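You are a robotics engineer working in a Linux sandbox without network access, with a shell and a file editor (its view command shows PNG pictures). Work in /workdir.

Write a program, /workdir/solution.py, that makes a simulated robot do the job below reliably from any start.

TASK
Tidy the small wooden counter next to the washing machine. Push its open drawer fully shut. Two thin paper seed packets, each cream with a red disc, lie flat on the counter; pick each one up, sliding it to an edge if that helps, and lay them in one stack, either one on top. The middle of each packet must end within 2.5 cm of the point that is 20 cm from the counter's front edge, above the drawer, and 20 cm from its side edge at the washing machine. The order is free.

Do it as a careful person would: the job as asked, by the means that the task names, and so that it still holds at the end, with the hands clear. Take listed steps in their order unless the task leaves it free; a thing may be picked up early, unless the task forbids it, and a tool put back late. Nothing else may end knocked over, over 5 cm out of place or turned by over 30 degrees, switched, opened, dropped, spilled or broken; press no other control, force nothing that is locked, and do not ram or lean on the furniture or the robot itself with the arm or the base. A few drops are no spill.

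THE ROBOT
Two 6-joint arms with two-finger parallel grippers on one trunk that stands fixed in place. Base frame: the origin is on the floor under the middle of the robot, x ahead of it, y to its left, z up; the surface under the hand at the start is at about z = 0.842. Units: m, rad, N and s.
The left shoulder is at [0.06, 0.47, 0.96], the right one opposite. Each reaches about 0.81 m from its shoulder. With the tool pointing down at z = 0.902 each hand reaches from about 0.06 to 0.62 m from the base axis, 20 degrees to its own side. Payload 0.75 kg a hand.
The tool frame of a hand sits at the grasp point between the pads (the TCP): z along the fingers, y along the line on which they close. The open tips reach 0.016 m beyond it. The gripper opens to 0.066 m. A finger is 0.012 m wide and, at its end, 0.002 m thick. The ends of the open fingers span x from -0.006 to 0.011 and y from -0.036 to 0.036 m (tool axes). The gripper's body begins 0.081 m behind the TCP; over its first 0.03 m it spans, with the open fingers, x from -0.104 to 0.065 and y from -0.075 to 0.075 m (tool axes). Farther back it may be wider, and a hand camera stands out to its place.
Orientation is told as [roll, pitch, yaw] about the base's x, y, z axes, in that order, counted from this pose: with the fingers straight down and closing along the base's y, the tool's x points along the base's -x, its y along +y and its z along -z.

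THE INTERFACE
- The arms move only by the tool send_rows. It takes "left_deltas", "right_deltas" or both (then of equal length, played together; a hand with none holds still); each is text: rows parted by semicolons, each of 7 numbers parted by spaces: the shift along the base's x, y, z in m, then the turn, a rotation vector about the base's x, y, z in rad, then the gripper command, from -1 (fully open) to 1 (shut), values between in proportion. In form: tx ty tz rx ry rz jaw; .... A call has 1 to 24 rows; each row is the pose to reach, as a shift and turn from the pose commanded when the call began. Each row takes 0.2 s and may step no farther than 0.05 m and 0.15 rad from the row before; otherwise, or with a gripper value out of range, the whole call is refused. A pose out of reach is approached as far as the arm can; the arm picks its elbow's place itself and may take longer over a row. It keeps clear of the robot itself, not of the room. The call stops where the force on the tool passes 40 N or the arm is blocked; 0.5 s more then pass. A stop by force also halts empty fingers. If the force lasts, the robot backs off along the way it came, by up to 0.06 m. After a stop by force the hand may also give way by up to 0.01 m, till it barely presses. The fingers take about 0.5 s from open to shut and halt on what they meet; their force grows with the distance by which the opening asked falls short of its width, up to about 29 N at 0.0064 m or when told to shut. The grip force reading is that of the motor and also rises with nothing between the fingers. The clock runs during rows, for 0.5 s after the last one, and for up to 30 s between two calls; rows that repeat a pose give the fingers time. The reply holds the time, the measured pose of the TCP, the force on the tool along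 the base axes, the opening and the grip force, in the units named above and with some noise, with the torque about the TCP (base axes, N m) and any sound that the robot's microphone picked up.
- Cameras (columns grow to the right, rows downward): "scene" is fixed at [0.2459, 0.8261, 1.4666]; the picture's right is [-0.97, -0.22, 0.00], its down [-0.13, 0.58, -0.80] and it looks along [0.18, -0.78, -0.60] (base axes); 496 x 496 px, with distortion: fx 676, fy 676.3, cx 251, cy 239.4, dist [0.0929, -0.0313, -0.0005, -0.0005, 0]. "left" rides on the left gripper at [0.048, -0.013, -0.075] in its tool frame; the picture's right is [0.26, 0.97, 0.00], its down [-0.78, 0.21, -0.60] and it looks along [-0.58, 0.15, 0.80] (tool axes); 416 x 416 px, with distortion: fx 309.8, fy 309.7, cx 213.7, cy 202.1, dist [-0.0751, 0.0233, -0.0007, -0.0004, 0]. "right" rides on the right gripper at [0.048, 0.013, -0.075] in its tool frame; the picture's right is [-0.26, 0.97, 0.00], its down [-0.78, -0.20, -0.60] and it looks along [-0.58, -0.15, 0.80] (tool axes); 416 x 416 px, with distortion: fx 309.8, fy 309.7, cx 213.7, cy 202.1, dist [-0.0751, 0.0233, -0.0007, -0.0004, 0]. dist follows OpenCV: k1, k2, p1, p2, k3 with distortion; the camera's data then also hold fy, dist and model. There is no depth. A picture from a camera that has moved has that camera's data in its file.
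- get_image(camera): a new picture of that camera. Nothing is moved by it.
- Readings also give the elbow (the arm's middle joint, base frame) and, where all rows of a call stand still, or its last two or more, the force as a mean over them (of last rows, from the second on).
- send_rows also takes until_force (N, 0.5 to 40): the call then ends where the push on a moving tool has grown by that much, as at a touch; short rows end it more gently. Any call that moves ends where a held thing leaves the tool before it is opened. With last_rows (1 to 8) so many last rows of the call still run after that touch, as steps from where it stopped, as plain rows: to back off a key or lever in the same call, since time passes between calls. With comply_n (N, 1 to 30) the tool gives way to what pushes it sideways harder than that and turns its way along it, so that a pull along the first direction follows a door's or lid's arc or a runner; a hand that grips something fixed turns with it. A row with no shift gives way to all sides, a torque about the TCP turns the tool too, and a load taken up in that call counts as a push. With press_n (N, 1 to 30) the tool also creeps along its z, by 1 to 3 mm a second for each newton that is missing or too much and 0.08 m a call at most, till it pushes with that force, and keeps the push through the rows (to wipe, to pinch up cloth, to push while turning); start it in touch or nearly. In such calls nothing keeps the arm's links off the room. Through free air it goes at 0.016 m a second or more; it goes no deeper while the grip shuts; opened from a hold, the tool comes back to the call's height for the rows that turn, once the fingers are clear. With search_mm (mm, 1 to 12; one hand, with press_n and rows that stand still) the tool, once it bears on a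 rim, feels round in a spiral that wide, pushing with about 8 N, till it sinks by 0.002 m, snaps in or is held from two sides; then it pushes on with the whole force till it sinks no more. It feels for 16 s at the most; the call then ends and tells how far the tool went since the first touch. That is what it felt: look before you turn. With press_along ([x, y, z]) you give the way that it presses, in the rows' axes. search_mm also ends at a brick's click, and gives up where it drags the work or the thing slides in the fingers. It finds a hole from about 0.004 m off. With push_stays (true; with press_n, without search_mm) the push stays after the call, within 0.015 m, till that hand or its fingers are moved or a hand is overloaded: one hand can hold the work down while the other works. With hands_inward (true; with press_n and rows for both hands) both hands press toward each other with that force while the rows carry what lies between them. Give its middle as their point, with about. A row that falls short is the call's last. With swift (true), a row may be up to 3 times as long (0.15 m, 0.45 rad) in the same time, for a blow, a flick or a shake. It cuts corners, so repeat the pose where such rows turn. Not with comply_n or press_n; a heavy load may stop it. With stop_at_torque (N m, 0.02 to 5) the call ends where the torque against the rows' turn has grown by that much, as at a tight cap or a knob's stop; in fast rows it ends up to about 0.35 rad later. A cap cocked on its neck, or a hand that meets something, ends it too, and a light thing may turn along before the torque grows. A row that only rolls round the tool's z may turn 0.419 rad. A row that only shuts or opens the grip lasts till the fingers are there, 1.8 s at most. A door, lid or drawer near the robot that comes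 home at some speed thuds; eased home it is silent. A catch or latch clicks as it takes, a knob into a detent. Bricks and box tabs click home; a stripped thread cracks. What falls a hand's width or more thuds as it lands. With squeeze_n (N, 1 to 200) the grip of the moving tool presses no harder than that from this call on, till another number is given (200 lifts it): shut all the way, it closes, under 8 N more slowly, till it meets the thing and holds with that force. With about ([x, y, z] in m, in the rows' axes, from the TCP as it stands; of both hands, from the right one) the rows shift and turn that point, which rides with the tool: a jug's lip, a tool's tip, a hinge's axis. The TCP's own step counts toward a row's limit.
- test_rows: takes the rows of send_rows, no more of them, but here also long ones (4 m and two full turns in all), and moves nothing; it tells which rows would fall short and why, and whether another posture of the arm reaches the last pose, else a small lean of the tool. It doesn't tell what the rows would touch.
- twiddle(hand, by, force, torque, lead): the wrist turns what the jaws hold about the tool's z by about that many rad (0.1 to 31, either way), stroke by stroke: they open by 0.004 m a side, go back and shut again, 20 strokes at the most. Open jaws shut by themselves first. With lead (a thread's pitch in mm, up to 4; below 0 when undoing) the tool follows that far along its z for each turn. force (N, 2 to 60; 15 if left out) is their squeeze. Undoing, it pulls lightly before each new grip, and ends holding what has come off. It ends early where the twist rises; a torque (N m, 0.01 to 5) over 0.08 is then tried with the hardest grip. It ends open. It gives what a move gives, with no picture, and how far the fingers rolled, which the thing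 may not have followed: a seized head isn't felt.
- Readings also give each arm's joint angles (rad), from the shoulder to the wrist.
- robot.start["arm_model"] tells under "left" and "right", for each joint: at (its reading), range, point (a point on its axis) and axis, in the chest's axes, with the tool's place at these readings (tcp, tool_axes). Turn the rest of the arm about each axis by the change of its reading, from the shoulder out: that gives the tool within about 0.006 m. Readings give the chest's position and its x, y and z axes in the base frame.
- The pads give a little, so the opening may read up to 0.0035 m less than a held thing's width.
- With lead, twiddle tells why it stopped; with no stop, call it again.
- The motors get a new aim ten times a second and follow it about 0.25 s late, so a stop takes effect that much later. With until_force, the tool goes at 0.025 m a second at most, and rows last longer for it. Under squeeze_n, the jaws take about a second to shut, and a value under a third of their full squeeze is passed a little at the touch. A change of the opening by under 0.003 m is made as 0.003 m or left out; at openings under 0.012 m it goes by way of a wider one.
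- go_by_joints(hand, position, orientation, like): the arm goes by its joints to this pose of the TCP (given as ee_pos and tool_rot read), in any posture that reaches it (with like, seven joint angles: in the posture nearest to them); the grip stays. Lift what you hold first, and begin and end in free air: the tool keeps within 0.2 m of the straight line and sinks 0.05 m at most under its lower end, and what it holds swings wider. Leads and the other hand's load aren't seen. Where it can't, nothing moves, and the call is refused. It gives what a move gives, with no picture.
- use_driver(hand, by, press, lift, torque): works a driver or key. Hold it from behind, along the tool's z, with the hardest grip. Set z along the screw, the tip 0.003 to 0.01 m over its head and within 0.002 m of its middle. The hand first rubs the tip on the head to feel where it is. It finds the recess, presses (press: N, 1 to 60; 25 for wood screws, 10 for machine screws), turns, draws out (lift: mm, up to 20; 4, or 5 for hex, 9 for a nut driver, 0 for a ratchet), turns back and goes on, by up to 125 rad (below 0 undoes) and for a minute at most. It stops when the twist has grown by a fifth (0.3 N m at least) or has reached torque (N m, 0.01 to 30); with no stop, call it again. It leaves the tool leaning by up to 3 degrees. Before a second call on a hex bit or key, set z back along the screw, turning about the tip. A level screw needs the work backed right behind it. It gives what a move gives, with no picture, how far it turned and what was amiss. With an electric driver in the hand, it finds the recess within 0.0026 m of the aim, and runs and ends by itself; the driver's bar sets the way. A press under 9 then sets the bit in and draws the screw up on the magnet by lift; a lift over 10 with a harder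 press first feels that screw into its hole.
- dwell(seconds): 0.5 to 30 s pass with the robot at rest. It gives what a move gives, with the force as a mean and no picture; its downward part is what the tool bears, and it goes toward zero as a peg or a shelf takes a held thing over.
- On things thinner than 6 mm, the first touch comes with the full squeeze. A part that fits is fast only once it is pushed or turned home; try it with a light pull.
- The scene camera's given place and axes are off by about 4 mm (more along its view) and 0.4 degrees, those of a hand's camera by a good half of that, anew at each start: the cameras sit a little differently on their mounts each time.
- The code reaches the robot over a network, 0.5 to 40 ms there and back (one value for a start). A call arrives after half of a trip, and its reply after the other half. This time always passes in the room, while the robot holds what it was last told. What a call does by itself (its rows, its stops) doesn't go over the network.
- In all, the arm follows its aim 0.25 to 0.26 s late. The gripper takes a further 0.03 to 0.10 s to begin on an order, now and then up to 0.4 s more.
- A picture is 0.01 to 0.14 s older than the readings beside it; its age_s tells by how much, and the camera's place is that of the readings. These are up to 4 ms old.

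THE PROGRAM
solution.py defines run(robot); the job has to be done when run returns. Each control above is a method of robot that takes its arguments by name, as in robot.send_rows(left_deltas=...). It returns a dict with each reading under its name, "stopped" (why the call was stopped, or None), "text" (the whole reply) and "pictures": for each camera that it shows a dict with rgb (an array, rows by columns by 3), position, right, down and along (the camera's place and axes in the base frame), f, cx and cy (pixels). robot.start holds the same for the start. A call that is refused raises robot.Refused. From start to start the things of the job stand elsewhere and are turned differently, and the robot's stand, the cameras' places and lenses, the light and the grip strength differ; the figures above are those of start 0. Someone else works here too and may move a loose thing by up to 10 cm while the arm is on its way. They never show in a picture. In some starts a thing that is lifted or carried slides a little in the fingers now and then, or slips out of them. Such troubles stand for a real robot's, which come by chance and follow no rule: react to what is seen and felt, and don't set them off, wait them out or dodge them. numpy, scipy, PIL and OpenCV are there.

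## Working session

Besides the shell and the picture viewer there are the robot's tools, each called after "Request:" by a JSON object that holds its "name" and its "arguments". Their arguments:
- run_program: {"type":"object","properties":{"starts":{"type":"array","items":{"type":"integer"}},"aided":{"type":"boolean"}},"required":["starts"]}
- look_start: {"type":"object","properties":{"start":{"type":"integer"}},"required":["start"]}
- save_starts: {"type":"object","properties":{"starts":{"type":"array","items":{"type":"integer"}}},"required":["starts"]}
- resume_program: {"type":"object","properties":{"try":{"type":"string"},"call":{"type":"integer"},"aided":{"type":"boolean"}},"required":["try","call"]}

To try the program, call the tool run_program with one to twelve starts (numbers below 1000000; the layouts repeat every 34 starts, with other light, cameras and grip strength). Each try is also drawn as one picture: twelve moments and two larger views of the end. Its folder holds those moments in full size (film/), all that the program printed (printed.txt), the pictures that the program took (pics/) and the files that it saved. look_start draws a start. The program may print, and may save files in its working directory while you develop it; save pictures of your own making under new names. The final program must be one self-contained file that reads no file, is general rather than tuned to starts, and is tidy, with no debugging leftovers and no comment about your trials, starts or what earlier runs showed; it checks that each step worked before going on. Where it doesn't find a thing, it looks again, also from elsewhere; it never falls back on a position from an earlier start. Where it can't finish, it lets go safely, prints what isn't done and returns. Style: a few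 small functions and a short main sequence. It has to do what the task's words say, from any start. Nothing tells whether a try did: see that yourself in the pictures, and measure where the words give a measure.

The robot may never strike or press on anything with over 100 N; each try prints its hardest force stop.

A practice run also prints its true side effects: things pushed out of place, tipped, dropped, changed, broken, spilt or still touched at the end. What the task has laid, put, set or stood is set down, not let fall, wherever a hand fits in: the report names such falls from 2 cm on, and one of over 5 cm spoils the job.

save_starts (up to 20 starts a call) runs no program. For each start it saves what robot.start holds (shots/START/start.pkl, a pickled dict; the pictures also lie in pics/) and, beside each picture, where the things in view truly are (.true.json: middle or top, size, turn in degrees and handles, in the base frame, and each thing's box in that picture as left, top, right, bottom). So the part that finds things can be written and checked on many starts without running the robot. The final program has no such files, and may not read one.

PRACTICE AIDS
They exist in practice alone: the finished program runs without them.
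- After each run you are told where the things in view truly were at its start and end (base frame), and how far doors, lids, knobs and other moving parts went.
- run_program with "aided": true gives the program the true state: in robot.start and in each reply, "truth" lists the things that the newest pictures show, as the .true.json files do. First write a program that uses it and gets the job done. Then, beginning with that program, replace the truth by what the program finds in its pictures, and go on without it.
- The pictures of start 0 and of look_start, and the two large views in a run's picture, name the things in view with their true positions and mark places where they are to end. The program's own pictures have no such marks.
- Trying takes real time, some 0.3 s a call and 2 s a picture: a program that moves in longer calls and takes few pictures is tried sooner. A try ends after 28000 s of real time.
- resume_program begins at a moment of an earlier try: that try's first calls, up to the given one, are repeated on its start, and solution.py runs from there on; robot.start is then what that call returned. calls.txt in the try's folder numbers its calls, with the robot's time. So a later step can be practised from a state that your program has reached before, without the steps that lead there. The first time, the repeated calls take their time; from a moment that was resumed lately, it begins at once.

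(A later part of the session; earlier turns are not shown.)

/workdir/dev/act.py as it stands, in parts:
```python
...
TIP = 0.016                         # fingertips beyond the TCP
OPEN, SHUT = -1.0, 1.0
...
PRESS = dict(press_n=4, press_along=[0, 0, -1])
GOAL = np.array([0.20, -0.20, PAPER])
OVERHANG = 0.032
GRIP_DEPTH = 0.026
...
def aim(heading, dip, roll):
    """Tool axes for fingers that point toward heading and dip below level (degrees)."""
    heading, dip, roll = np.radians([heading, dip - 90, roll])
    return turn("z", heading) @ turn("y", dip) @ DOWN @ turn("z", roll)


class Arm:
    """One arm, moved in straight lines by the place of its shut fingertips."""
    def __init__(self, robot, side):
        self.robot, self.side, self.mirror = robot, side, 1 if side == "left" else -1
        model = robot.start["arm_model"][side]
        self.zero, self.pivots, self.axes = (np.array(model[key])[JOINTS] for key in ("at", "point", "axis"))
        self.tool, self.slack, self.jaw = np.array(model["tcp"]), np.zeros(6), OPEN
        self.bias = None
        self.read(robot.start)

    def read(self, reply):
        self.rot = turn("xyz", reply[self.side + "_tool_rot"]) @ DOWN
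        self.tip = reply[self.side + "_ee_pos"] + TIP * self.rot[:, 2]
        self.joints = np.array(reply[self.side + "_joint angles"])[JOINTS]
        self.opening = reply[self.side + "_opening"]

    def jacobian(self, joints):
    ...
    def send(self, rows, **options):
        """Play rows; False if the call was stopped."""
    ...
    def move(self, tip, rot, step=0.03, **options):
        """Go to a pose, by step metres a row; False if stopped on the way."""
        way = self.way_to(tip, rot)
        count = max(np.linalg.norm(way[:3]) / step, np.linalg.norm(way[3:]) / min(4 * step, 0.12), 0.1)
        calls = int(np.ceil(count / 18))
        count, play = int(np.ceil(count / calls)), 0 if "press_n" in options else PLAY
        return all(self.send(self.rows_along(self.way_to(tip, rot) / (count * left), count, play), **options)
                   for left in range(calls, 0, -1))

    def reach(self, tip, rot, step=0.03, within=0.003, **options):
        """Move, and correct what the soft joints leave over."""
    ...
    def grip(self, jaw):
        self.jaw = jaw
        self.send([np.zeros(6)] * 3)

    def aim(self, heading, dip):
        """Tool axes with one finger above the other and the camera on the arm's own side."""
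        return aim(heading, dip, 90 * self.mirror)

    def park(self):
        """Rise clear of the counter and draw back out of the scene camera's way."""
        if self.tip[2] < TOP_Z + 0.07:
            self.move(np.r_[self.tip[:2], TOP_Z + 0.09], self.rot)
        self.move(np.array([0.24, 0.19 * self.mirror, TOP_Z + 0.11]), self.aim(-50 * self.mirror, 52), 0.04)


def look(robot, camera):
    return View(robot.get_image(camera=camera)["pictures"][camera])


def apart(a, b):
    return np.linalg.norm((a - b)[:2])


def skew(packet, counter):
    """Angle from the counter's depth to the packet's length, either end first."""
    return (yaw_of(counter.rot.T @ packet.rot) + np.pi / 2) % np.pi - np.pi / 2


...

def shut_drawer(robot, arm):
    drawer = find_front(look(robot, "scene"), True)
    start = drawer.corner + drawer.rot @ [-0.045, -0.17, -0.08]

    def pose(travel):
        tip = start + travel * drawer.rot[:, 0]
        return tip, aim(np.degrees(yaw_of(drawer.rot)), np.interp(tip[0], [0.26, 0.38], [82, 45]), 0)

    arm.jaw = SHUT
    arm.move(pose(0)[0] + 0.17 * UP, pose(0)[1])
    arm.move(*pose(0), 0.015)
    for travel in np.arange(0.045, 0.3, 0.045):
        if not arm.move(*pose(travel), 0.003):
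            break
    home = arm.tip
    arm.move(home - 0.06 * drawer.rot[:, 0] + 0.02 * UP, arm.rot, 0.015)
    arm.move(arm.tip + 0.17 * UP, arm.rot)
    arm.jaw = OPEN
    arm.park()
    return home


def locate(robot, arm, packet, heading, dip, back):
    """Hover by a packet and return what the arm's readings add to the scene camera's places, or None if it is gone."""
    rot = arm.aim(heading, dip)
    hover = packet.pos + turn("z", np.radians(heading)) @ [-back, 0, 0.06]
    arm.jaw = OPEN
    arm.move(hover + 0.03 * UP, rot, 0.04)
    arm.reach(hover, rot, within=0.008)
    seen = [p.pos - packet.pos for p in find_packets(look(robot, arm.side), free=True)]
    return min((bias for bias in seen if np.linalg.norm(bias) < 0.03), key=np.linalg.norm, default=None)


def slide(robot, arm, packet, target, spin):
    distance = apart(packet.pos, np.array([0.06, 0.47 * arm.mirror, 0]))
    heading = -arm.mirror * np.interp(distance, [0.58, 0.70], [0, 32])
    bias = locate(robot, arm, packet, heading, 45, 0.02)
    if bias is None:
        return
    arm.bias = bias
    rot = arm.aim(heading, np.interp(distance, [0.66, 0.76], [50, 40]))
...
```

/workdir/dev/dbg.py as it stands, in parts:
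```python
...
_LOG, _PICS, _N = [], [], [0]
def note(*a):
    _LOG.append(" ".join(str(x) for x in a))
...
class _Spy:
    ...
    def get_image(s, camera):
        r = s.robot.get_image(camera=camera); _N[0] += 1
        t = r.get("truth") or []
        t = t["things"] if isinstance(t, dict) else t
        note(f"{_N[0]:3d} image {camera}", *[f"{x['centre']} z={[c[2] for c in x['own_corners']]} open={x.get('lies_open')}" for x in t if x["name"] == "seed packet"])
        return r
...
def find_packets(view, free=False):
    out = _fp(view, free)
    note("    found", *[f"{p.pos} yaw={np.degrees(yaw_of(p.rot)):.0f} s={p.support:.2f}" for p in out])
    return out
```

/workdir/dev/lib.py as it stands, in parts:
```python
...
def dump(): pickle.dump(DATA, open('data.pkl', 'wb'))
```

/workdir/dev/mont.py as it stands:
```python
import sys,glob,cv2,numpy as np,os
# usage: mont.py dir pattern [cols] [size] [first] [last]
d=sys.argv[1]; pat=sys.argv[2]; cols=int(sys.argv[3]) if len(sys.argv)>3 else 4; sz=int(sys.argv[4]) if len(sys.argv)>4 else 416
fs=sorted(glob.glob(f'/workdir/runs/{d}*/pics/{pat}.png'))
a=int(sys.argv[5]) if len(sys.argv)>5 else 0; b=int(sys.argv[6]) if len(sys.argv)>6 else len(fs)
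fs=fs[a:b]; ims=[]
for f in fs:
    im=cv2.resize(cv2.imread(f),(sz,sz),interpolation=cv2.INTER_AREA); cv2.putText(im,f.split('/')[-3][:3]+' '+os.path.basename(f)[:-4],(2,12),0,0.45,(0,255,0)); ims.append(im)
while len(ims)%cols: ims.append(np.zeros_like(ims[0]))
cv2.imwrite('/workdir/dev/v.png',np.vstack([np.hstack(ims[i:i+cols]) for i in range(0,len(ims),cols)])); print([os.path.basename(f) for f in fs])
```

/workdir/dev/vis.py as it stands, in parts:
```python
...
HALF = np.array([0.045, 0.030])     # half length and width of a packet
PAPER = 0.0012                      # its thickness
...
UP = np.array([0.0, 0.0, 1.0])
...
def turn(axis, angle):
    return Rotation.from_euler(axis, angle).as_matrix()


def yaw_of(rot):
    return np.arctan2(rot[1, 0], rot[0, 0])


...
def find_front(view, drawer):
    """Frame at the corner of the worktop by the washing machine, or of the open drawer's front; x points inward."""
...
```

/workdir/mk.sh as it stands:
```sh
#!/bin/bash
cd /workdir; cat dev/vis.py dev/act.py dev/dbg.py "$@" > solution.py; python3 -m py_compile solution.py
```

View /workdir/runs/013_start2/film.png

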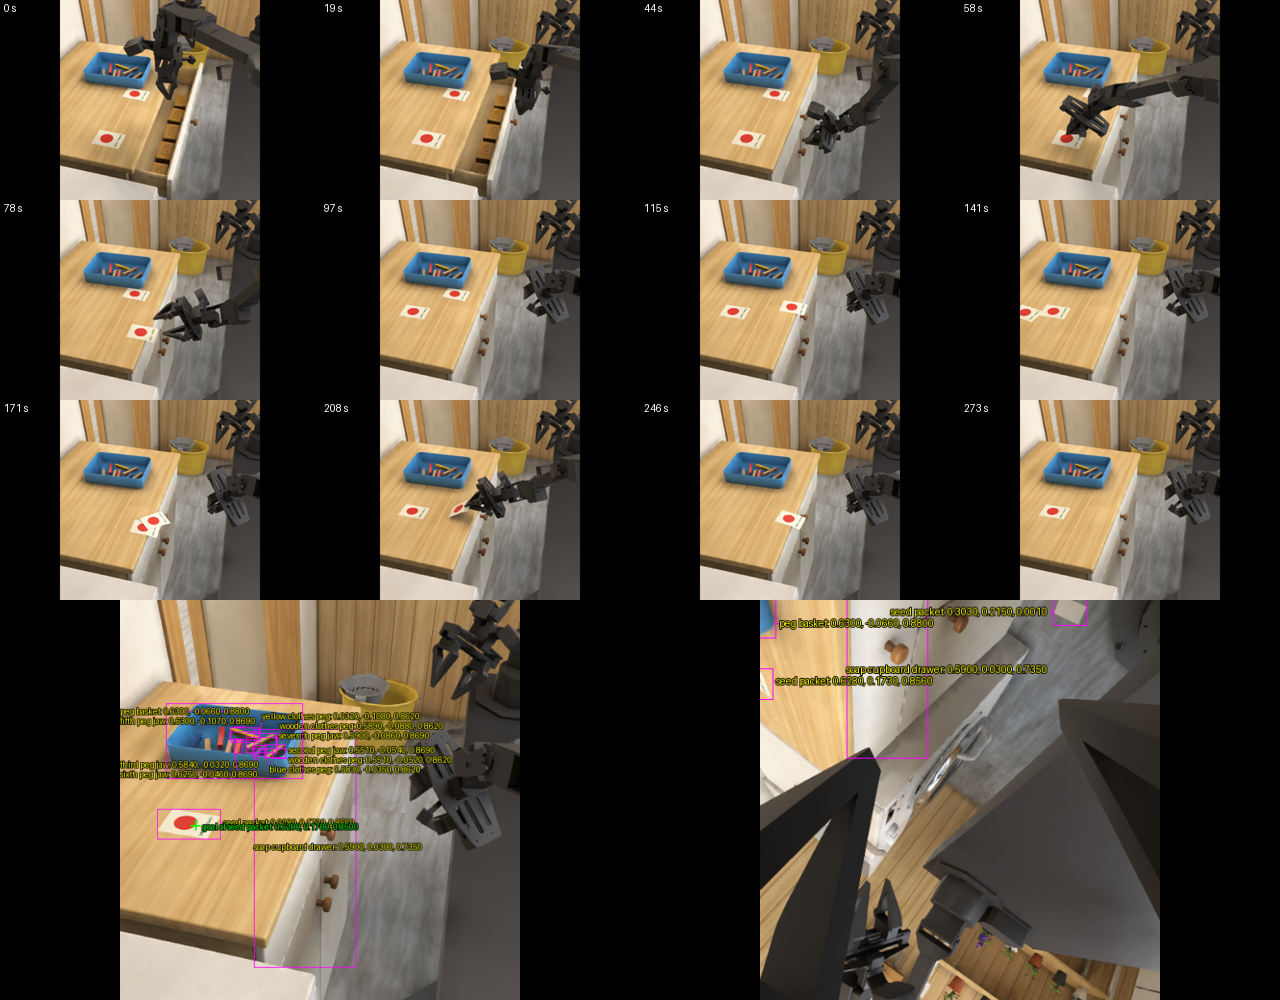

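```bash
cd /workdir && grep -n "carry" runs/013_start5/log.txt | sed -E 's/ +l [^ ]*(carry|slide|park):([0-9]+)[^ ]* +n=/ \1:\2 n=/; s/ q=\[[^]]*\]//' | cut -c1-120 | sed -n 12,26p; grep -A1 "image left" runs/013_start5/log.txt | sed -n 7,12p | cut -c1-200
cat > dev/x2.py <<'E'

def state(robot, tag, cam="scene"):
    t = robot.robot.get_image(camera=cam)["truth"]; t = t["things"] if isinstance(t, dict) else t
    for x in t:
        if x["name"] == "seed packet":
            c = np.array(x["own_corners"]); note("note", tag, x["centre"], "far", c[:2].mean(0), "near", c[2:].mean(0), x["lies_open"])
def _run(robot):
    arm = Arm(robot, "left"); arm.jaw = SHUT; arm.slack = np.array([-1, 1, -1, -1, -1, 1.0])
    state(robot, "gripped")
    arm.move(arm.tip + [0.02, 0, 0.04], arm.aim(0, 24), 0.01); state(robot, "lifted")
    rest = np.array([0.655, 0.172, 0.855])
    arm.move(rest + [0.01, 0, 0.057], arm.aim(0, 24), 0.02); state(robot, "over")
    arm.reach(rest + [0, 0, 0.024], arm.aim(0, 42), 0.006, within=0.002); state(robot, "down"); robot.robot.get_image(camera="left")
    arm.grip(0.0); state(robot, "half", "left")
    for k in range(4):
        arm.move(arm.tip + [-0.008, 0, 0], arm.rot, 0.008); state(robot, "back", "left")
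E
./mk.sh dev/x2.py
```

```text
71: 59  117.2 carry:400 n=13 tip=[0.437  0.1019 0.9406] h=3 d=26 F=[-7 14  2] o=0.066 g=0 
72: 60  118.1 carry:400 n= 2 tip=[0.4373 0.1018 0.9184] h=2 d=25 F=[ 1 -4  5] o=0.066 g=0 
75: 62  119.6 carry:405 n= 4 tip=[0.4307 0.0968 0.8952] h=2 d=25 F=[-5 12  5] o=0.066 g=0 
76: 63  121.5 carry:406 n= 7 tip=[0.4302 0.0942 0.8606] h=2 d=25 F=[-7 14  5] o=0.066 g=0 
77: 64  123.7 carry:407 n= 8 tip=[0.4656 0.0959 0.8592] h=2 d=25 F=[-9 14  5] o=0.066 g=0 
78: 65  125.2 carry:408 n= 3 tip=[0.4666 0.0959 0.8588] h=2 d=25 F=[-8 13  4] o=0.0014 g=33 
79: 66  126.9 carry:415 n= 6 tip=[0.4951 0.0954 0.8898] h=0 d=28 F=[-3  2 -9] o=0.0014 g=33 
80: 67  129.7 carry:416 n=11 tip=[0.6615 0.167  0.901 ] h=0 d=34 F=[-17  12   4] o=0.0014 g=33 
81: 68  131.8 carry:417 n= 8 tip=[0.65   0.1687 0.8694] h=0 d=42 F=[-19  13   2] o=0.0014 g=33 
82: 69  133.2 carry:419 n= 3 tip=[0.6511 0.1691 0.8707] h=0 d=42 F=[-13   9   2] o=0.033 g=0 
83: 70  135.3 carry:420 n= 8 tip=[0.6007 0.1695 0.8705] h=1 d=42 F=[ 17 -14  -6] o=0.0333 g=0 
106: 88  165.7 carry:400 n=13 tip=[0.4304 0.18   0.9431] h=2 d=25 F=[-8 12  2] o=0.066 g=0 
107: 89  166.6 carry:400 n= 2 tip=[0.4341 0.181  0.9171] h=2 d=25 F=[ 1 -4  5] o=0.066 g=0 
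110: 91  167.8 carry:405 n= 3 tip=[0.4249 0.1745 0.8952] h=2 d=25 F=[ 2 -2  6] o=0.066 g=0 
111: 92  169.1 carry:406 n= 4 tip=[0.4235 0.1745 0.8613] h=2 d=25 F=[ 3 -3  4] o=0.066 g=0 
 49 image left [0.672, 0.172, 0.856] z=[0.855, 0.855, 0.855, 0.855] open=1.0 [0.57, 0.04, 0.856] z=[0.855, 0.855, 0.855, 0.855] open=1.0
    found [0.5706 0.0361 0.8476] yaw=-5 s=0.84
--
 61 image left [0.672, 0.172, 0.856] z=[0.855, 0.855, 0.855, 0.855] open=1.0 [0.482, 0.103, 0.855] z=[0.855, 0.855, 0.851, 0.852] open=1.0
    found [0.4852 0.0971 0.8486] yaw=-1 s=0.76 [0.686  0.16   0.8513] yaw=-3 s=0.43
--
```

Request:
{"name": "resume_program", "arguments": {"try": "013_start5", "call": 65, "aided": true}}

```text
start 5: the program ran to its end; ended at 139 s after 18 calls; force stops 1, the hardest at 63 N; side effects: none; picture: runs/014_start5/film.png
truly, at the start (base frame, m): soap cupboard drawer middle [0.52, 0.03, 0.735], slid to 0.12 (shut 0.0, open 0.336); seed packet middle [0.58, 0.28, 0.856], its own corners [[0.625, 0.249, 0.855], [0.625, 0.309, 0.855], [0.536, 0.311, 0.855], [0.535, 0.251, 0.855]], 100% lying open; folding top top [0.7, 0.03, 0.855], turned -90.0 degrees; seed packet middle [0.57, 0.04, 0.856], its own corners [[0.613, 0.008, 0.855], [0.617, 0.067, 0.855], [0.527, 0.073, 0.855], [0.523, 0.013, 0.855]], 100% lying open; laundry soap bar middle [0.42, -0.105, 0.724], turned -86.0 degrees; laundry soap bar middle [0.421, -0.009, 0.724], turned -94.0 degrees; laundry soap bar middle [0.419, 0.087, 0.724], turned -86.0 degrees; laundry soap bar middle [0.421, 0.281, 0.724], turned -88.0 degrees; laundry soap bar middle [0.421, 0.183, 0.724], turned -87.0 degrees; washing machine start button middle [0.384, 0.445, 0.76], slid to -0.0 (shut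 0.0, open 0.002); washing machine power button middle [0.384, 0.55, 0.76], slid to -0.0 (shut 0.0, open 0.002)
truly, at the end (base frame, m): soap cupboard drawer middle [0.64, 0.03, 0.735], slid to -0.0 (shut 0.0, open 0.336); seed packet middle [0.661, 0.174, 0.856], its own corners [[0.706, 0.144, 0.855], [0.705, 0.204, 0.855], [0.615, 0.203, 0.855], [0.616, 0.143, 0.855]], 100% lying open; folding top top [0.7, 0.03, 0.855], turned -90.0 degrees; seed packet middle [0.661, 0.182, 0.856], its own corners [[0.706, 0.152, 0.856], [0.706, 0.212, 0.855], [0.616, 0.212, 0.855], [0.616, 0.152, 0.856]], 100% lying open; third peg jaw middle [0.806, -0.147, 0.869], turned to -0.0 degrees (shut 0.0, open 9.0); blue clothes peg middle [0.806, -0.149, 0.862], turned 79.0 degrees; second peg jaw middle [0.774, -0.168, 0.869], turned to -0.0 degrees (shut 0.0, open 9.0); washing powder glass middle [0.82, 0.5, 0.903], turned -90.0 degrees; sixth peg jaw middle [0.848, -0.16, 0.869], turned to -0.0 degrees (shut 0.0, open 9.0); red clothes peg middle [0.848, -0.162, 0.862], turned 104.0 degrees; ninth peg jaw middle [0.865, -0.157, 0.869], turned to -0.0 degrees (shut 0.0, open 9.0); wooden clothes peg middle [0.865, -0.155, 0.862], turned -77.0 degrees; seventh peg jaw middle [0.813, -0.2, 0.869], turned to -0.0 degrees (shut 0.0, open 9.0); wooden clothes peg middle [0.812, -0.202, 0.862], turned 57.0 degrees; peg basket middle [0.853, -0.18, 0.88], turned -87.0 degrees; fourth peg jaw middle [0.908, -0.151, 0.869], turned to -0.0 degrees (shut 0.0, open 9.0)
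truly, parts that move: soap cupboard drawer slides from 0 (shut) to 336 (open) mm: 120 at the start, -0 to 120 on the way, -0 at the end; washing machine start button slides from 0 (shut) to 2 (open) mm: -0 at the start, -0 to -0 on the way, -0 at the end; washing machine power button slides from 0 (shut) to 2 (open) mm: -0 at the start, -0 to -0 on the way, -0 at the end; soap cupboard left door turns from 0 (shut) to 92 (open) degrees: 0 at the start, 0 to 0 on the way, 0 at the end; third peg jaw turns from 0 (shut) to 9 (open) degrees: -0 at the start, -0 to -0 on the way, -0 at the end; second peg jaw turns from 0 (shut) to 9 (open) degrees: -0 at the start, -0 to -0 on the way, -0 at the end; sixth peg jaw turns from 0 (shut) to 9 (open) degrees: -0 at the start, -0 to -0 on the way, -0 at the end; ninth peg jaw turns from 0 (shut) to 9 (open) degrees: -0 at the start, -0 to -0 on the way, -0 at the end
```

```bash
cd /workdir && sed -E 's/ +l [^ ]* +n=/ n=/; s/ q=\[[^]]*\]//' runs/014_start5/log.txt | cut -c1-150; python3 dev/mont.py 014 '*' 4 380 1 9
```

```text
note gripped [0.672, 0.172, 0.856] far [0.7175 0.172  0.855 ] near [0.6275 0.173  0.855 ] 1.0
note gripped [0.489, 0.104, 0.858] far [0.5335 0.105  0.855 ] near [0.4455 0.1035 0.868 ] 1.0
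  1  127.2 n= 7 tip=[0.4866 0.0939 0.894 ] h=0 d=24 F=[-2  2 -9] o=0.0014 g=33 
note lifted [0.672, 0.172, 0.856] far [0.7175 0.172  0.855 ] near [0.6275 0.173  0.855 ] 1.0
note lifted [0.507, 0.102, 0.884] far [0.546 0.101 0.863] near [0.4665 0.1025 0.9035] 0.95
  2  130.2 n=12 tip=[0.6637 0.1702 0.9129] h=-0 d=24 F=[-17  11   3] o=0.0014 g=33 
note over [0.672, 0.172, 0.856] far [0.7175 0.172  0.855 ] near [0.6275 0.173  0.855 ] 1.0
note over [0.684, 0.178, 0.902] far [0.7235 0.177  0.881 ] near [0.6435 0.1795 0.921 ] 0.98
  3  133.5 n=14 tip=[0.6549 0.173  0.8791] h=0 d=42 F=[-20  12   2] o=0.0014 g=33 
note down [0.672, 0.172, 0.856] far [0.7175 0.172  0.855 ] near [0.6275 0.173  0.855 ] 1.0
note down [0.675, 0.18, 0.87] far [0.7165 0.179  0.8555] near [0.637  0.181  0.8935] 0.94
  4  134.9 n= 3 tip=[0.6546 0.1729 0.8789] h=0 d=42 F=[-20  13   2] o=0.0333 g=0 
note half [0.672, 0.172, 0.856] far [0.7175 0.172  0.855 ] near [0.6275 0.173  0.855 ] 1.0
note half [0.674, 0.18, 0.866] far [0.7175 0.179  0.8555] near [0.63   0.1805 0.877 ] 1.0
  5  136.1 n= 3 tip=[0.6464 0.1738 0.8709] h=1 d=42 F=[ 21 -15  -4] o=0.0333 g=0 
note back [0.669, 0.173, 0.855] far [0.714 0.172 0.855] near [0.624 0.173 0.855] 1.0
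note back [0.67, 0.181, 0.861] far [0.7145 0.18   0.8555] near [0.625 0.181 0.867] 1.0
  6  137.1 n= 2 tip=[0.639 0.174 0.871] h=1 d=42 F=[ 22 -14  -5] o=0.0333 g=0 
note back [0.662, 0.173, 0.856] far [0.7065 0.174  0.855 ] near [0.6165 0.173  0.855 ] 1.0
note back [0.663, 0.182, 0.861] far [0.707  0.182  0.8555] near [0.618 0.181 0.867] 1.0
  7  138.1 n= 2 tip=[0.6313 0.1735 0.8725] h=1 d=42 F=[ 20 -14  -6] o=0.0333 g=0 
note back [0.661, 0.174, 0.856] far [0.7055 0.174  0.855 ] near [0.6155 0.173  0.855 ] 1.0
note back [0.661, 0.182, 0.86] far [0.706  0.182  0.8555] near [0.6165 0.181  0.8635] 1.0
  8  139.0 n= 2 tip=[0.623  0.1736 0.8739] h=1 d=42 F=[ 19 -14  -5] o=0.0333 g=0 
note back [0.661, 0.174, 0.856] far [0.7055 0.174  0.855 ] near [0.6155 0.173  0.855 ] 1.0
note back [0.661, 0.182, 0.856] far [0.706  0.182  0.8555] near [0.616  0.182  0.8555] 1.0
['088_scene.png', '090_scene.png', '092_scene.png', '093_left.png', '095_left.png', '097_left.png', '099_left.png', '101_left.png']
```

View /workdir/dev/v.png

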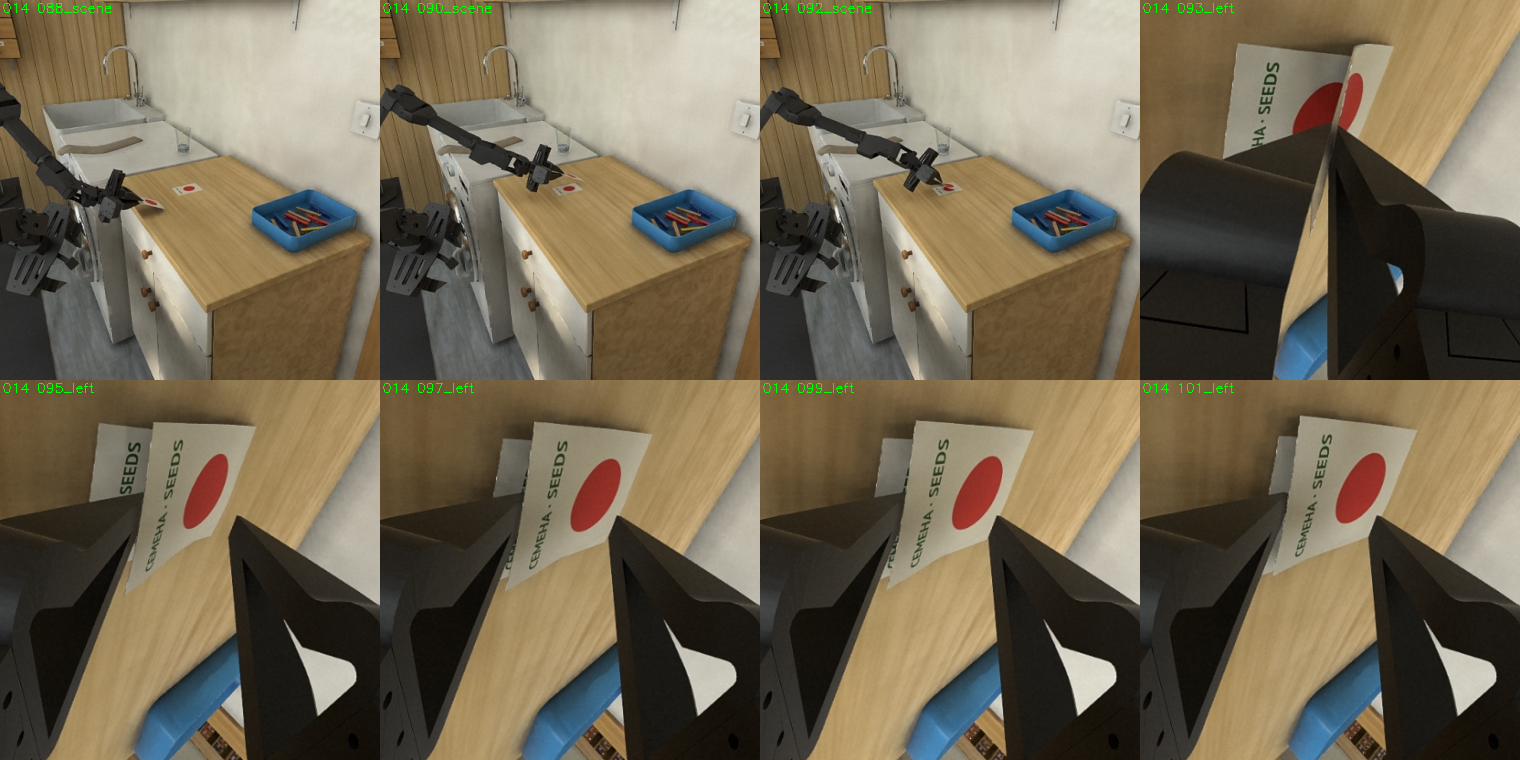

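```bash
cd /workdir && for s in 1 3 5 7; do echo == $s; grep -E "image scene|carry:41[79]|carry:420" runs/013_start$s/log.txt | sed -E 's/ +l [^ ]*(carry|slide|park):([0-9]+)[^ ]* +n=/ \1:\2 n=/; s/ q=\[[^]]*\]//; s/z=\[[^]]*\] open=1.0//g' | tail -n +5 | cut -c1-110; grep -E "slide:387" runs/013_start$s/log.txt | grep -o "tip=[^]]*]" | tr '\n' ' '; echo; done
```

```text
== 1
 43   89.1 carry:417 n= 6 tip=[0.65   0.1576 0.8756] h=-0 d=42 F=[-4  2  3] o=0.0013 g=33 
 44   90.0 carry:417 n= 2 tip=[0.6466 0.1593 0.869 ] h=-0 d=43 F=[ 16 -13  -3] o=0.0013 g=33 
 45   90.9 carry:417 n= 2 tip=[0.6507 0.1569 0.8763] h=-1 d=42 F=[ 4 -4 -4] o=0.0013 g=33 
 46   91.8 carry:417 n= 2 tip=[0.648  0.1588 0.8703] h=-0 d=42 F=[ 17 -12  -5] o=0.0013 g=33 
 47   93.2 carry:419 n= 3 tip=[0.6478 0.1591 0.8698] h=-0 d=42 F=[ 17 -11  -4] o=0.0333 g=0 
 48   95.3 carry:420 n= 8 tip=[0.5975 0.159  0.8743] h=-0 d=42 F=[ 17 -13  -5] o=0.0333 g=0 
 51 image scene [0.675, 0.167, 0.856]  [0.57, 0.04, 0.856] 
 64 image scene [0.675, 0.167, 0.856]  [0.484, 0.093, 0.855] 
 74  137.5 carry:417 n= 7 tip=[0.6503 0.1524 0.8773] h=-1 d=42 F=[-14  10   2] o=0.0013 g=33 
 75  138.8 carry:419 n= 3 tip=[0.65   0.1533 0.8758] h=-0 d=42 F=[-15  12   2] o=0.0333 g=0 
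 76  141.0 carry:420 n= 8 tip=[0.5998 0.1532 0.8763] h=-0 d=43 F=[ 17 -14  -4] o=0.0333 g=0 
 79 image scene [0.658, 0.166, 0.856]  [0.658, 0.162, 0.856] 
 92 image scene [0.671, 0.165, 0.856]  [0.67, 0.161, 0.856] 
tip=[0.5794 0.2735 0.8571] tip=[0.5681 0.0334 0.8589] tip=[0.6579 0.1584 0.8598] 
== 3
 43   90.3 carry:417 n= 8 tip=[0.6114 0.1144 0.8749] h=1 d=42 F=[-13  12   2] o=0.0013 g=33 
 44   91.2 carry:417 n= 2 tip=[0.6095 0.1163 0.87  ] h=1 d=43 F=[ 16 -15  -3] o=0.0013 g=33 
 45   92.2 carry:417 n= 2 tip=[0.6093 0.1165 0.8696] h=1 d=42 F=[ 11 -11  -5] o=0.0013 g=32 
 46   92.9 carry:417 n= 1 tip=[0.6104 0.1148 0.8736] h=0 d=42 F=[ 17 -17  -5] o=0.0013 g=33 
 47   94.2 carry:419 n= 3 tip=[0.6105 0.1143 0.874 ] h=0 d=42 F=[ 14 -15  -6] o=0.0333 g=0 
 48   96.8 carry:420 n=10 tip=[0.5614 0.115  0.8823] h=0 d=42 F=[ 15 -16  -4] o=0.0333 g=0 
 51 image scene [0.632, 0.122, 0.856]  [0.52, -0.01, 0.856] 
 64 image scene [0.618, 0.115, 0.856]  [0.52, -0.01, 0.856] 
 76 image scene [0.618, 0.115, 0.856]  [0.431, 0.046, 0.855] 
 89  157.9 carry:417 n= 9 tip=[0.6059 0.1145 0.872 ] h=-0 d=42 F=[-17  14   1] o=0.0013 g=33 
 90  158.8 carry:417 n= 2 tip=[0.6062 0.1169 0.871 ] h=1 d=42 F=[ 12 -12  -5] o=0.0013 g=33 
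 91  159.7 carry:417 n= 2 tip=[0.6061 0.1187 0.8707] h=1 d=42 F=[10 -8 -5] o=0.0013 g=33 
 92  160.7 carry:417 n= 2 tip=[0.6076 0.1131 0.8771] h=0 d=42 F=[-2  2 -6] o=0.0013 g=33 
 93  162.0 carry:419 n= 3 tip=[0.6084 0.1121 0.8781] h=0 d=41 F=[10 -8 -6] o=0.0333 g=0 
 94  164.7 carry:420 n=11 tip=[0.5564 0.1134 0.8796] h=0 d=42 F=[ 15 -14  -6] o=0.0333 g=0 
 97 image scene [0.61, 0.116, 0.856]  [0.626, 0.121, 0.856] 
tip=[0.542  0.2272 0.8583] tip=[0.6374 0.1168 0.8557] tip=[ 0.5282 -0.0157  0.8569] 
== 5
 41   86.6 carry:417 n= 6 tip=[0.6512 0.1657 0.8703] h=1 d=42 F=[-19  13   1] o=0.0014 g=33 
 42   87.9 carry:419 n= 3 tip=[0.6523 0.1656 0.8717] h=0 d=42 F=[-3  1  4] o=0.0333 g=0 
 43   90.1 carry:420 n= 8 tip=[0.6024 0.1658 0.8704] h=0 d=42 F=[ 17 -14  -5] o=0.0333 g=0 
 46 image scene [0.672, 0.172, 0.856]  [0.57, 0.04, 0.856] 
 58 image scene [0.672, 0.172, 0.856]  [0.482, 0.103, 0.855] 
 68  131.8 carry:417 n= 8 tip=[0.65   0.1687 0.8694] h=0 d=42 F=[-19  13   2] o=0.0014 g=33 
 69  133.2 carry:419 n= 3 tip=[0.6511 0.1691 0.8707] h=0 d=42 F=[-13   9   2] o=0.033 g=0 
 70  135.3 carry:420 n= 8 tip=[0.6007 0.1695 0.8705] h=1 d=42 F=[ 17 -14  -6] o=0.0333 g=0 
 73 image scene [0.621, 0.175, 0.856]  [0.63, 0.178, 0.856] 
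 87 image scene [0.469, 0.179, 0.854]  [0.479, 0.181, 0.855] 
 97  179.0 carry:417 n= 7 tip=[0.6497 0.1667 0.8722] h=1 d=42 F=[-19  14   2] o=0.0014 g=33 
 98  180.3 carry:419 n= 3 tip=[0.6491 0.1672 0.871 ] h=1 d=42 F=[-19  12   1] o=0.0326 g=0 
 99  182.7 carry:420 n= 8 tip=[0.6002 0.1664 0.8721] h=1 d=42 F=[ 17 -14  -6] o=0.0326 g=0 
102 image scene [0.664, 0.172, 0.856]  [0.674, 0.173, 0.856] 
tip=[0.584  0.2756 0.8572] tip=[0.5727 0.0351 0.857 ] tip=[0.632  0.1716 0.8573] 
== 7
 44   90.8 carry:417 n= 8 tip=[0.6021 0.1176 0.8733] h=1 d=42 F=[-16  14   2] o=0.0014 g=27 
 45   92.2 carry:419 n= 3 tip=[0.6028 0.1189 0.8731] h=1 d=42 F=[-10   8   3] o=0.0324 g=0 
 46   95.1 carry:420 n=11 tip=[0.5517 0.1184 0.8718] h=1 d=42 F=[ 14 -14  -6] o=0.0324 g=0 
 49 image scene [0.625, 0.121, 0.856]  [0.52, -0.01, 0.856] 
 61 image scene [0.625, 0.121, 0.856]  [0.436, 0.046, 0.855] 
 71  137.0 carry:417 n= 8 tip=[0.6022 0.1161 0.8769] h=-0 d=42 F=[-16  14   2] o=0.0014 g=27 
 72  138.4 carry:419 n= 3 tip=[0.6023 0.1164 0.8766] h=0 d=42 F=[-13  13   2] o=0.0335 g=0 
 73  141.1 carry:420 n=11 tip=[0.5531 0.1155 0.8756] h=0 d=42 F=[ 16 -15  -6] o=0.0335 g=0 
 76 image scene [0.613, 0.121, 0.856]  [0.611, 0.118, 0.856] 
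tip=[0.5307 0.228  0.8563] tip=[ 0.5208 -0.0135  0.8591] 
```

```bash
cd /workdir && sed -n 9,14p runs/013_start5/log.txt | cut -c1-150; cat > dev/x3.py <<'E'

def _run(robot):
    arm = Arm(robot, "left"); arm.jaw = SHUT; arm.slack = np.array([-1, 1, -1, -1, -1, -1.0])
    def state():
        t = robot.robot.get_image(camera="left")["truth"]; t = t["things"] if isinstance(t, dict) else t
        note("      drawer", [x["now"] for x in t if "drawer" in x["name"]])
    arm.send([np.r_[0.004 * k, 0, 0, 0, 0, 0] for k in range(1, 20)], until_force=12); state()
    for k in range(8):
        ok = arm.send([np.r_[0.001 * k, 0, 0, 0, 0, 0] for k in range(1, 4)]); state()
        if not ok: break
E
./mk.sh dev/x3.py
```

```text
  9   24.7 l shut_drawer:355                    n=13 tip=[0.3392 0.2044 0.7748] h=-0 d=58 F=[ 3 -2  5] o=0.0 g=26 q=[ 2.26 -1.21  0.5 ] 
 10   28.0 l shut_drawer:355                    n=13 tip=[0.3585 0.2026 0.7736] h=0 d=51 F=[-7  8  6] o=0.0 g=26 q=[ 2.25 -1.45  0.57] 
 11   32.0 l shut_drawer:355                    n=17 tip=[0.4044 0.2022 0.7734] h=-0 d=45 F=[-11   8   7] o=0.0 g=26 q=[ 2.18 -1.66  0.61] 
 12   36.7 l shut_drawer:355                    n=21 tip=[0.4486 0.2022 0.7737] h=-0 d=45 F=[-14   7   6] o=0.0 g=26 q=[ 2.07 -1.65  0.55] 
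 13   39.8 l shut_drawer:355                    n=16 tip=[0.4752 0.2005 0.7726] h=-0 d=46 F=[-18   5   6] o=0.0 g=0 q=[ 1.99 -1.61  0.51] heard: thud 
 14   41.5 l shut_drawer:358                    n= 6 tip=[0.4161 0.203  0.7921] h=0 d=46 F=[ 10 -10 -10] o=0.0 g=0 q=[ 2.15 -1.56  0.59] 
```

Request:
{"name": "resume_program", "arguments": {"try": "013_start5", "call": 12, "aided": true}}

```text
start 5: the program ran to its end; ended at 45 s after 12 calls; force stops 1, the hardest at 62 N; side effects: soap unit drawer is still touched; picture: runs/015_start5/film.png
truly, at the start (base frame, m): soap cupboard drawer middle [0.52, 0.03, 0.735], slid to 0.12 (shut 0.0, open 0.336); seed packet middle [0.58, 0.28, 0.856], its own corners [[0.625, 0.249, 0.855], [0.625, 0.309, 0.855], [0.536, 0.311, 0.855], [0.535, 0.251, 0.855]], 100% lying open; folding top top [0.7, 0.03, 0.855], turned -90.0 degrees; seed packet middle [0.57, 0.04, 0.856], its own corners [[0.613, 0.008, 0.855], [0.617, 0.067, 0.855], [0.527, 0.073, 0.855], [0.523, 0.013, 0.855]], 100% lying open; laundry soap bar middle [0.42, -0.105, 0.724], turned -86.0 degrees; laundry soap bar middle [0.421, -0.009, 0.724], turned -94.0 degrees; laundry soap bar middle [0.419, 0.087, 0.724], turned -86.0 degrees; laundry soap bar middle [0.421, 0.281, 0.724], turned -88.0 degrees; laundry soap bar middle [0.421, 0.183, 0.724], turned -87.0 degrees; washing machine start button middle [0.384, 0.445, 0.76], slid to -0.0 (shut 0.0, open 0.002); washing machine power button middle [0.384, 0.55, 0.76], slid to -0.0 (shut 0.0, open 0.002)
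truly, at the end (base frame, m): soap cupboard drawer middle [0.64, 0.03, 0.735], slid to -0.0 (shut 0.0, open 0.336); seed packet middle [0.58, 0.28, 0.856], its own corners [[0.625, 0.249, 0.855], [0.625, 0.309, 0.855], [0.536, 0.311, 0.855], [0.535, 0.251, 0.855]], 100% lying open; folding top top [0.7, 0.03, 0.855], turned -90.0 degrees; seed packet middle [0.57, 0.04, 0.856], its own corners [[0.613, 0.008, 0.855], [0.617, 0.067, 0.855], [0.527, 0.073, 0.855], [0.523, 0.013, 0.855]], 100% lying open; soap cupboard left door middle [0.487, 0.194, 0.39], turned to 0.0 degrees (shut 0.0, open 92.0)
truly, parts that move: soap cupboard drawer slides from 0 (shut) to 336 (open) mm: 120 at the start, -0 to 120 on the way, -0 at the end; washing machine start button slides from 0 (shut) to 2 (open) mm: -0 at the start, -0 to -0 on the way, -0 at the end; washing machine power button slides from 0 (shut) to 2 (open) mm: -0 at the start, -0 to -0 on the way, -0 at the end; soap cupboard left door turns from 0 (shut) to 92 (open) degrees: 0 at the start, 0 to 0 on the way, 0 at the end
```

```bash
cd /workdir && sed -E 's/ +l [^ ]* +n=/ n=/; s/ o=.*q=\[[^]]*\]//' runs/015_start5/log.txt | cut -c1-200
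```

```text
  1   39.0 n=19 tip=[0.4744 0.2019 0.7736] h=0 d=45 F=[ 4 -2 -2] heard: thud stopped in row 9 (left hand): the force on the tool changed by as much as was asked; the commanded pose now lies on the row
      drawer [-0.0]
  2   40.2 n= 3 tip=[0.4743 0.202  0.7735] h=0 d=45 F=[-6  6  3] 
      drawer [0.0]
  3   41.3 n= 3 tip=[0.4753 0.2025 0.7736] h=-0 d=45 F=[-12   5   6] 
      drawer [-0.0]
  4   42.5 n= 3 tip=[0.4753 0.2023 0.7735] h=-0 d=45 F=[-20  11   9] 
      drawer [-0.0]
  5   43.7 n= 3 tip=[0.4756 0.2023 0.7733] h=-0 d=46 F=[-32  17  14] 
      drawer [-0.0]
  6   44.7 n= 3 tip=[0.4755 0.2004 0.7722] h=-0 d=46 F=[-21  11  11] stopped in row 3 (left hand): the force on the tool passed its limit at 62 N (the readings are from after the stop); the commanded 
      drawer [-0.0]
```

```bash
cd /workdir && python3 - <<'E'
s=open('dev/act.py').read()
a=s.index("def shut_drawer")
s=s[:a]+'''def shut_drawer(robot, arm):
    drawer = find_front(look(robot, "scene"), True)
    start = drawer.corner + drawer.rot @ [-0.045, -0.17, -0.08]

    def pose(travel):
        tip = start + travel * drawer.rot[:, 0]
        return tip, aim(np.degrees(yaw_of(drawer.rot)), np.interp(tip[0], [0.26, 0.38], [82, 45]), 0)

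    arm.jaw = SHUT
    arm.move(pose(0)[0] + 0.17 * UP, pose(0)[1])
    arm.move(*pose(0), 0.015)
    for travel in np.arange(0.034, 0.3, 0.034):
        if not arm.move(*pose(travel), 0.002):
            break
    home = arm.tip
    arm.move(home - 0.06 * drawer.rot[:, 0] + 0.02 * UP, arm.rot, 0.015)
    arm.move(arm.tip + 0.17 * UP, arm.rot)
    arm.jaw = OPEN
    arm.park()
    return home


def locate(robot, arm, place, heading, dip, back):
    """Hover by a packet and return its middle as the hand's camera sees it, or None if it is gone."""
    rot = arm.aim(heading, dip)
    hover = place + turn("z", np.radians(heading)) @ [-back, 0, 0.06]
    arm.jaw = OPEN
    arm.move(hover + 0.03 * UP, rot, 0.04)
    arm.reach(hover, rot, within=0.008)
    seen = [p.pos for p in find_packets(look(robot, arm.side), free=True) if np.linalg.norm(p.pos - place) < 0.05]
    return min(seen, key=lambda pos: apart(pos, place), default=None)


def slide(robot, arm, packet, target, spin):
    expected = packet.pos + arm.bias
    distance = apart(expected, np.array([0.06, 0.47 * arm.mirror, 0]))
    heading = -arm.mirror * np.interp(distance, [0.58, 0.70], [0, 32])
    middle = locate(robot, arm, expected, heading, 45, 0.02)
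    if middle is None:
        return
    note("bias", ((middle - packet.pos) * 1000).round(), "was", (arm.bias * 1000).round())
    arm.bias = (middle - packet.pos) * [1, 1, 0]
    if apart(middle, expected) > 0.015:
        return
    rot = arm.aim(heading, np.interp(distance, [0.66, 0.76], [50, 40]))
    arm.jaw = SHUT
    arm.move(middle + 0.033 * UP, rot, 0.015)
    arm.reach(middle + 0.011 * UP, rot, 0.008, within=0.005)
    arm.send([np.zeros(6)] * 6, **PRESS)
    arm.bias[2], arm.sight = arm.tip[2] - packet.pos[2], arm.tip[2] - middle[2]
    note("bias touch", round(arm.bias[2] * 1000, 1), "sight", round(arm.sight * 1000, 1))
    end = arm.tip + (target - packet.pos) * (1 - 0.004 / apart(target, packet.pos))
    rot = turn("z", spin) @ arm.rot
    for _ in range(3):
        arm.move(np.r_[end[:2], arm.tip[2]], rot, 0.006, **PRESS)
        if apart(arm.tip, end) < 0.002:
            break
    arm.slack[1] = 1
    arm.move(arm.tip + 0.03 * UP, arm.rot, 0.008)


def carry(robot, arm, packet, counter, goal):
    heading = np.degrees(yaw_of(counter.rot) + skew(packet, counter))
    middle = locate(robot, arm, packet.pos + arm.bias, heading, 25, 0.05)
    if middle is None:
        return False
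    note("bias grasp", ((middle - packet.pos) * 1000).round())
    along, rot = turn("z", np.radians(heading))[:, 0], arm.aim(heading, 25)
    bite = middle - (HALF[0] - GRIP_DEPTH) * along + (0.008 + arm.sight) * UP
    arm.move(bite - 0.036 * along + 0.035 * UP, rot, 0.015)
    arm.reach(bite - 0.036 * along, rot, 0.01)
    arm.reach(bite, rot, 0.006)
    arm.grip(SHUT)
    state(robot, arm, "gripped")
    if arm.opening < 0.0005:
        arm.grip(OPEN)
        arm.move(bite - 0.04 * along, rot, 0.01)
        return False
    along, heading = counter.rot[:, 0], np.degrees(yaw_of(counter.rot))
    rest = goal + arm.bias - (HALF[0] - GRIP_DEPTH + 0.004) * along
    held = (arm.move(bite + 0.035 * along + 0.042 * UP, arm.aim(heading, 24), 0.01)
            and arm.move(rest + 0.008 * along + 0.056 * UP, arm.aim(heading, 24), 0.02)
            and arm.reach(rest + 0.022 * UP, arm.aim(heading, 42), 0.006))
    held = held and arm.opening > 0.0005
    arm.grip(0.0)
    state(robot, arm, "opened")
    arm.move(arm.tip - 0.05 * along + 0.012 * UP, arm.rot, 0.01)
    return held


def stack_packets(robot, left, right, counter):
    goal = counter.corner + counter.rot @ GOAL
    laid = 0
    for _ in range(12):
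        packets = sorted(find_packets(look(robot, "scene")), key=lambda p: apart(p.pos, goal))
        loose = [p for p in packets if apart(p.pos, goal) > 0.035]
        placed = packets[:len(packets) - len(loose)]
        note("survey", laid, [((p.pos - goal)[:2] * 1000).round().astype(int).tolist() + [round(np.degrees(skew(p, counter))), round(p.support, 2)] for p in packets])
        if placed and apart(placed[0].pos, goal) > 0.012:
            slide(robot, left, placed[0], goal, 0)
        elif loose:
            packet = min(loose, key=lambda p: apart(p.pos, goal) - 0.1 * (((p.pos - counter.corner) @ counter.rot)[0] < 0.03))
            depth, side, _ = (packet.pos - counter.corner) @ counter.rot
            if depth < HALF[0] - OVERHANG + 0.008:
                laid += carry(robot, left, packet, counter, goal)
            else:
                brink = counter.corner + counter.rot @ [HALF[0] - OVERHANG, np.clip(side, -0.27, -0.14), PAPER]
                slide(robot, left, packet, brink, -skew(packet, counter))
        else:
            return
        left.park()


def run(robot):
    left, right = Arm(robot, "left"), Arm(robot, "right")
    right.park()
    left.park()
    home = shut_drawer(robot, left)
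    counter = find_front(look(robot, "scene"), False)
    left.bias[0] = (home - counter.corner) @ counter.rot[:, 0] - 0.002
    note("counter", counter.corner, np.degrees(yaw_of(counter.rot)), "home", home - counter.corner)
    stack_packets(robot, left, right, counter)
'''
s=s.replace("self.bias = None","self.bias, self.sight = np.zeros(3), 0.003")
s=s.replace("min(4 * step, 0.12)","min(10 * step, 0.12)")
open('dev/act.py','w').write(s)
d=open('dev/dbg.py').read()
d+='''
def state(robot, arm, tag):
    if not robot.start.get("truth"): return
    t = robot.robot.get_image(camera="scene")["truth"]; t = t["things"] if isinstance(t, dict) else t; _N[0] += 1
    for x in t:
        if x["name"] == "seed packet" and apart(np.array(x["centre"]), arm.tip) < 0.06:
            c = np.array(x["own_corners"]); note("note", tag, "tip", arm.tip, "mid", x["centre"], "far", c[:2].mean(0), "near", c[2:].mean(0), x["lies_open"])
_MOVES = []
_ra, _se = Arm.rows_along, Arm.send
def _rows_along(self, step, count, play):
    s0, q0, p0, R0 = self.slack.copy(), self.joints.copy(), self.tip - TIP * self.rot[:, 2], self.rot
    rows = _ra(self, step, count, play)
    self._pend = dict(s0=s0, s1=self.slack.copy(), q0=q0, p=p0 + step[:3] * count, R=Rotation.from_rotvec(step[3:] * count).as_matrix() @ R0, play=play, count=count, n=len(rows), side=self.side, way=step * count)
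    return rows
def _send(self, rows, **o):
    ok = _se(self, rows, **o); m = self.__dict__.pop("_pend", None)
    if m:
        e = np.r_[self.tip - TIP * self.rot[:, 2] - m["p"], Rotation.from_matrix(self.rot @ m["R"].T).as_rotvec()]
        _MOVES.append(dict(m, q1=self.joints, e=e, eq=np.linalg.solve(self.jacobian(self.joints), e), ok=ok)); pickle.dump(_MOVES, open("moves.pkl", "wb"))
    return ok
Arm.rows_along, Arm.send = _rows_along, _send
'''
open('dev/dbg.py','w').write(d)
E
./mk.sh
```

```text
(no output)
```

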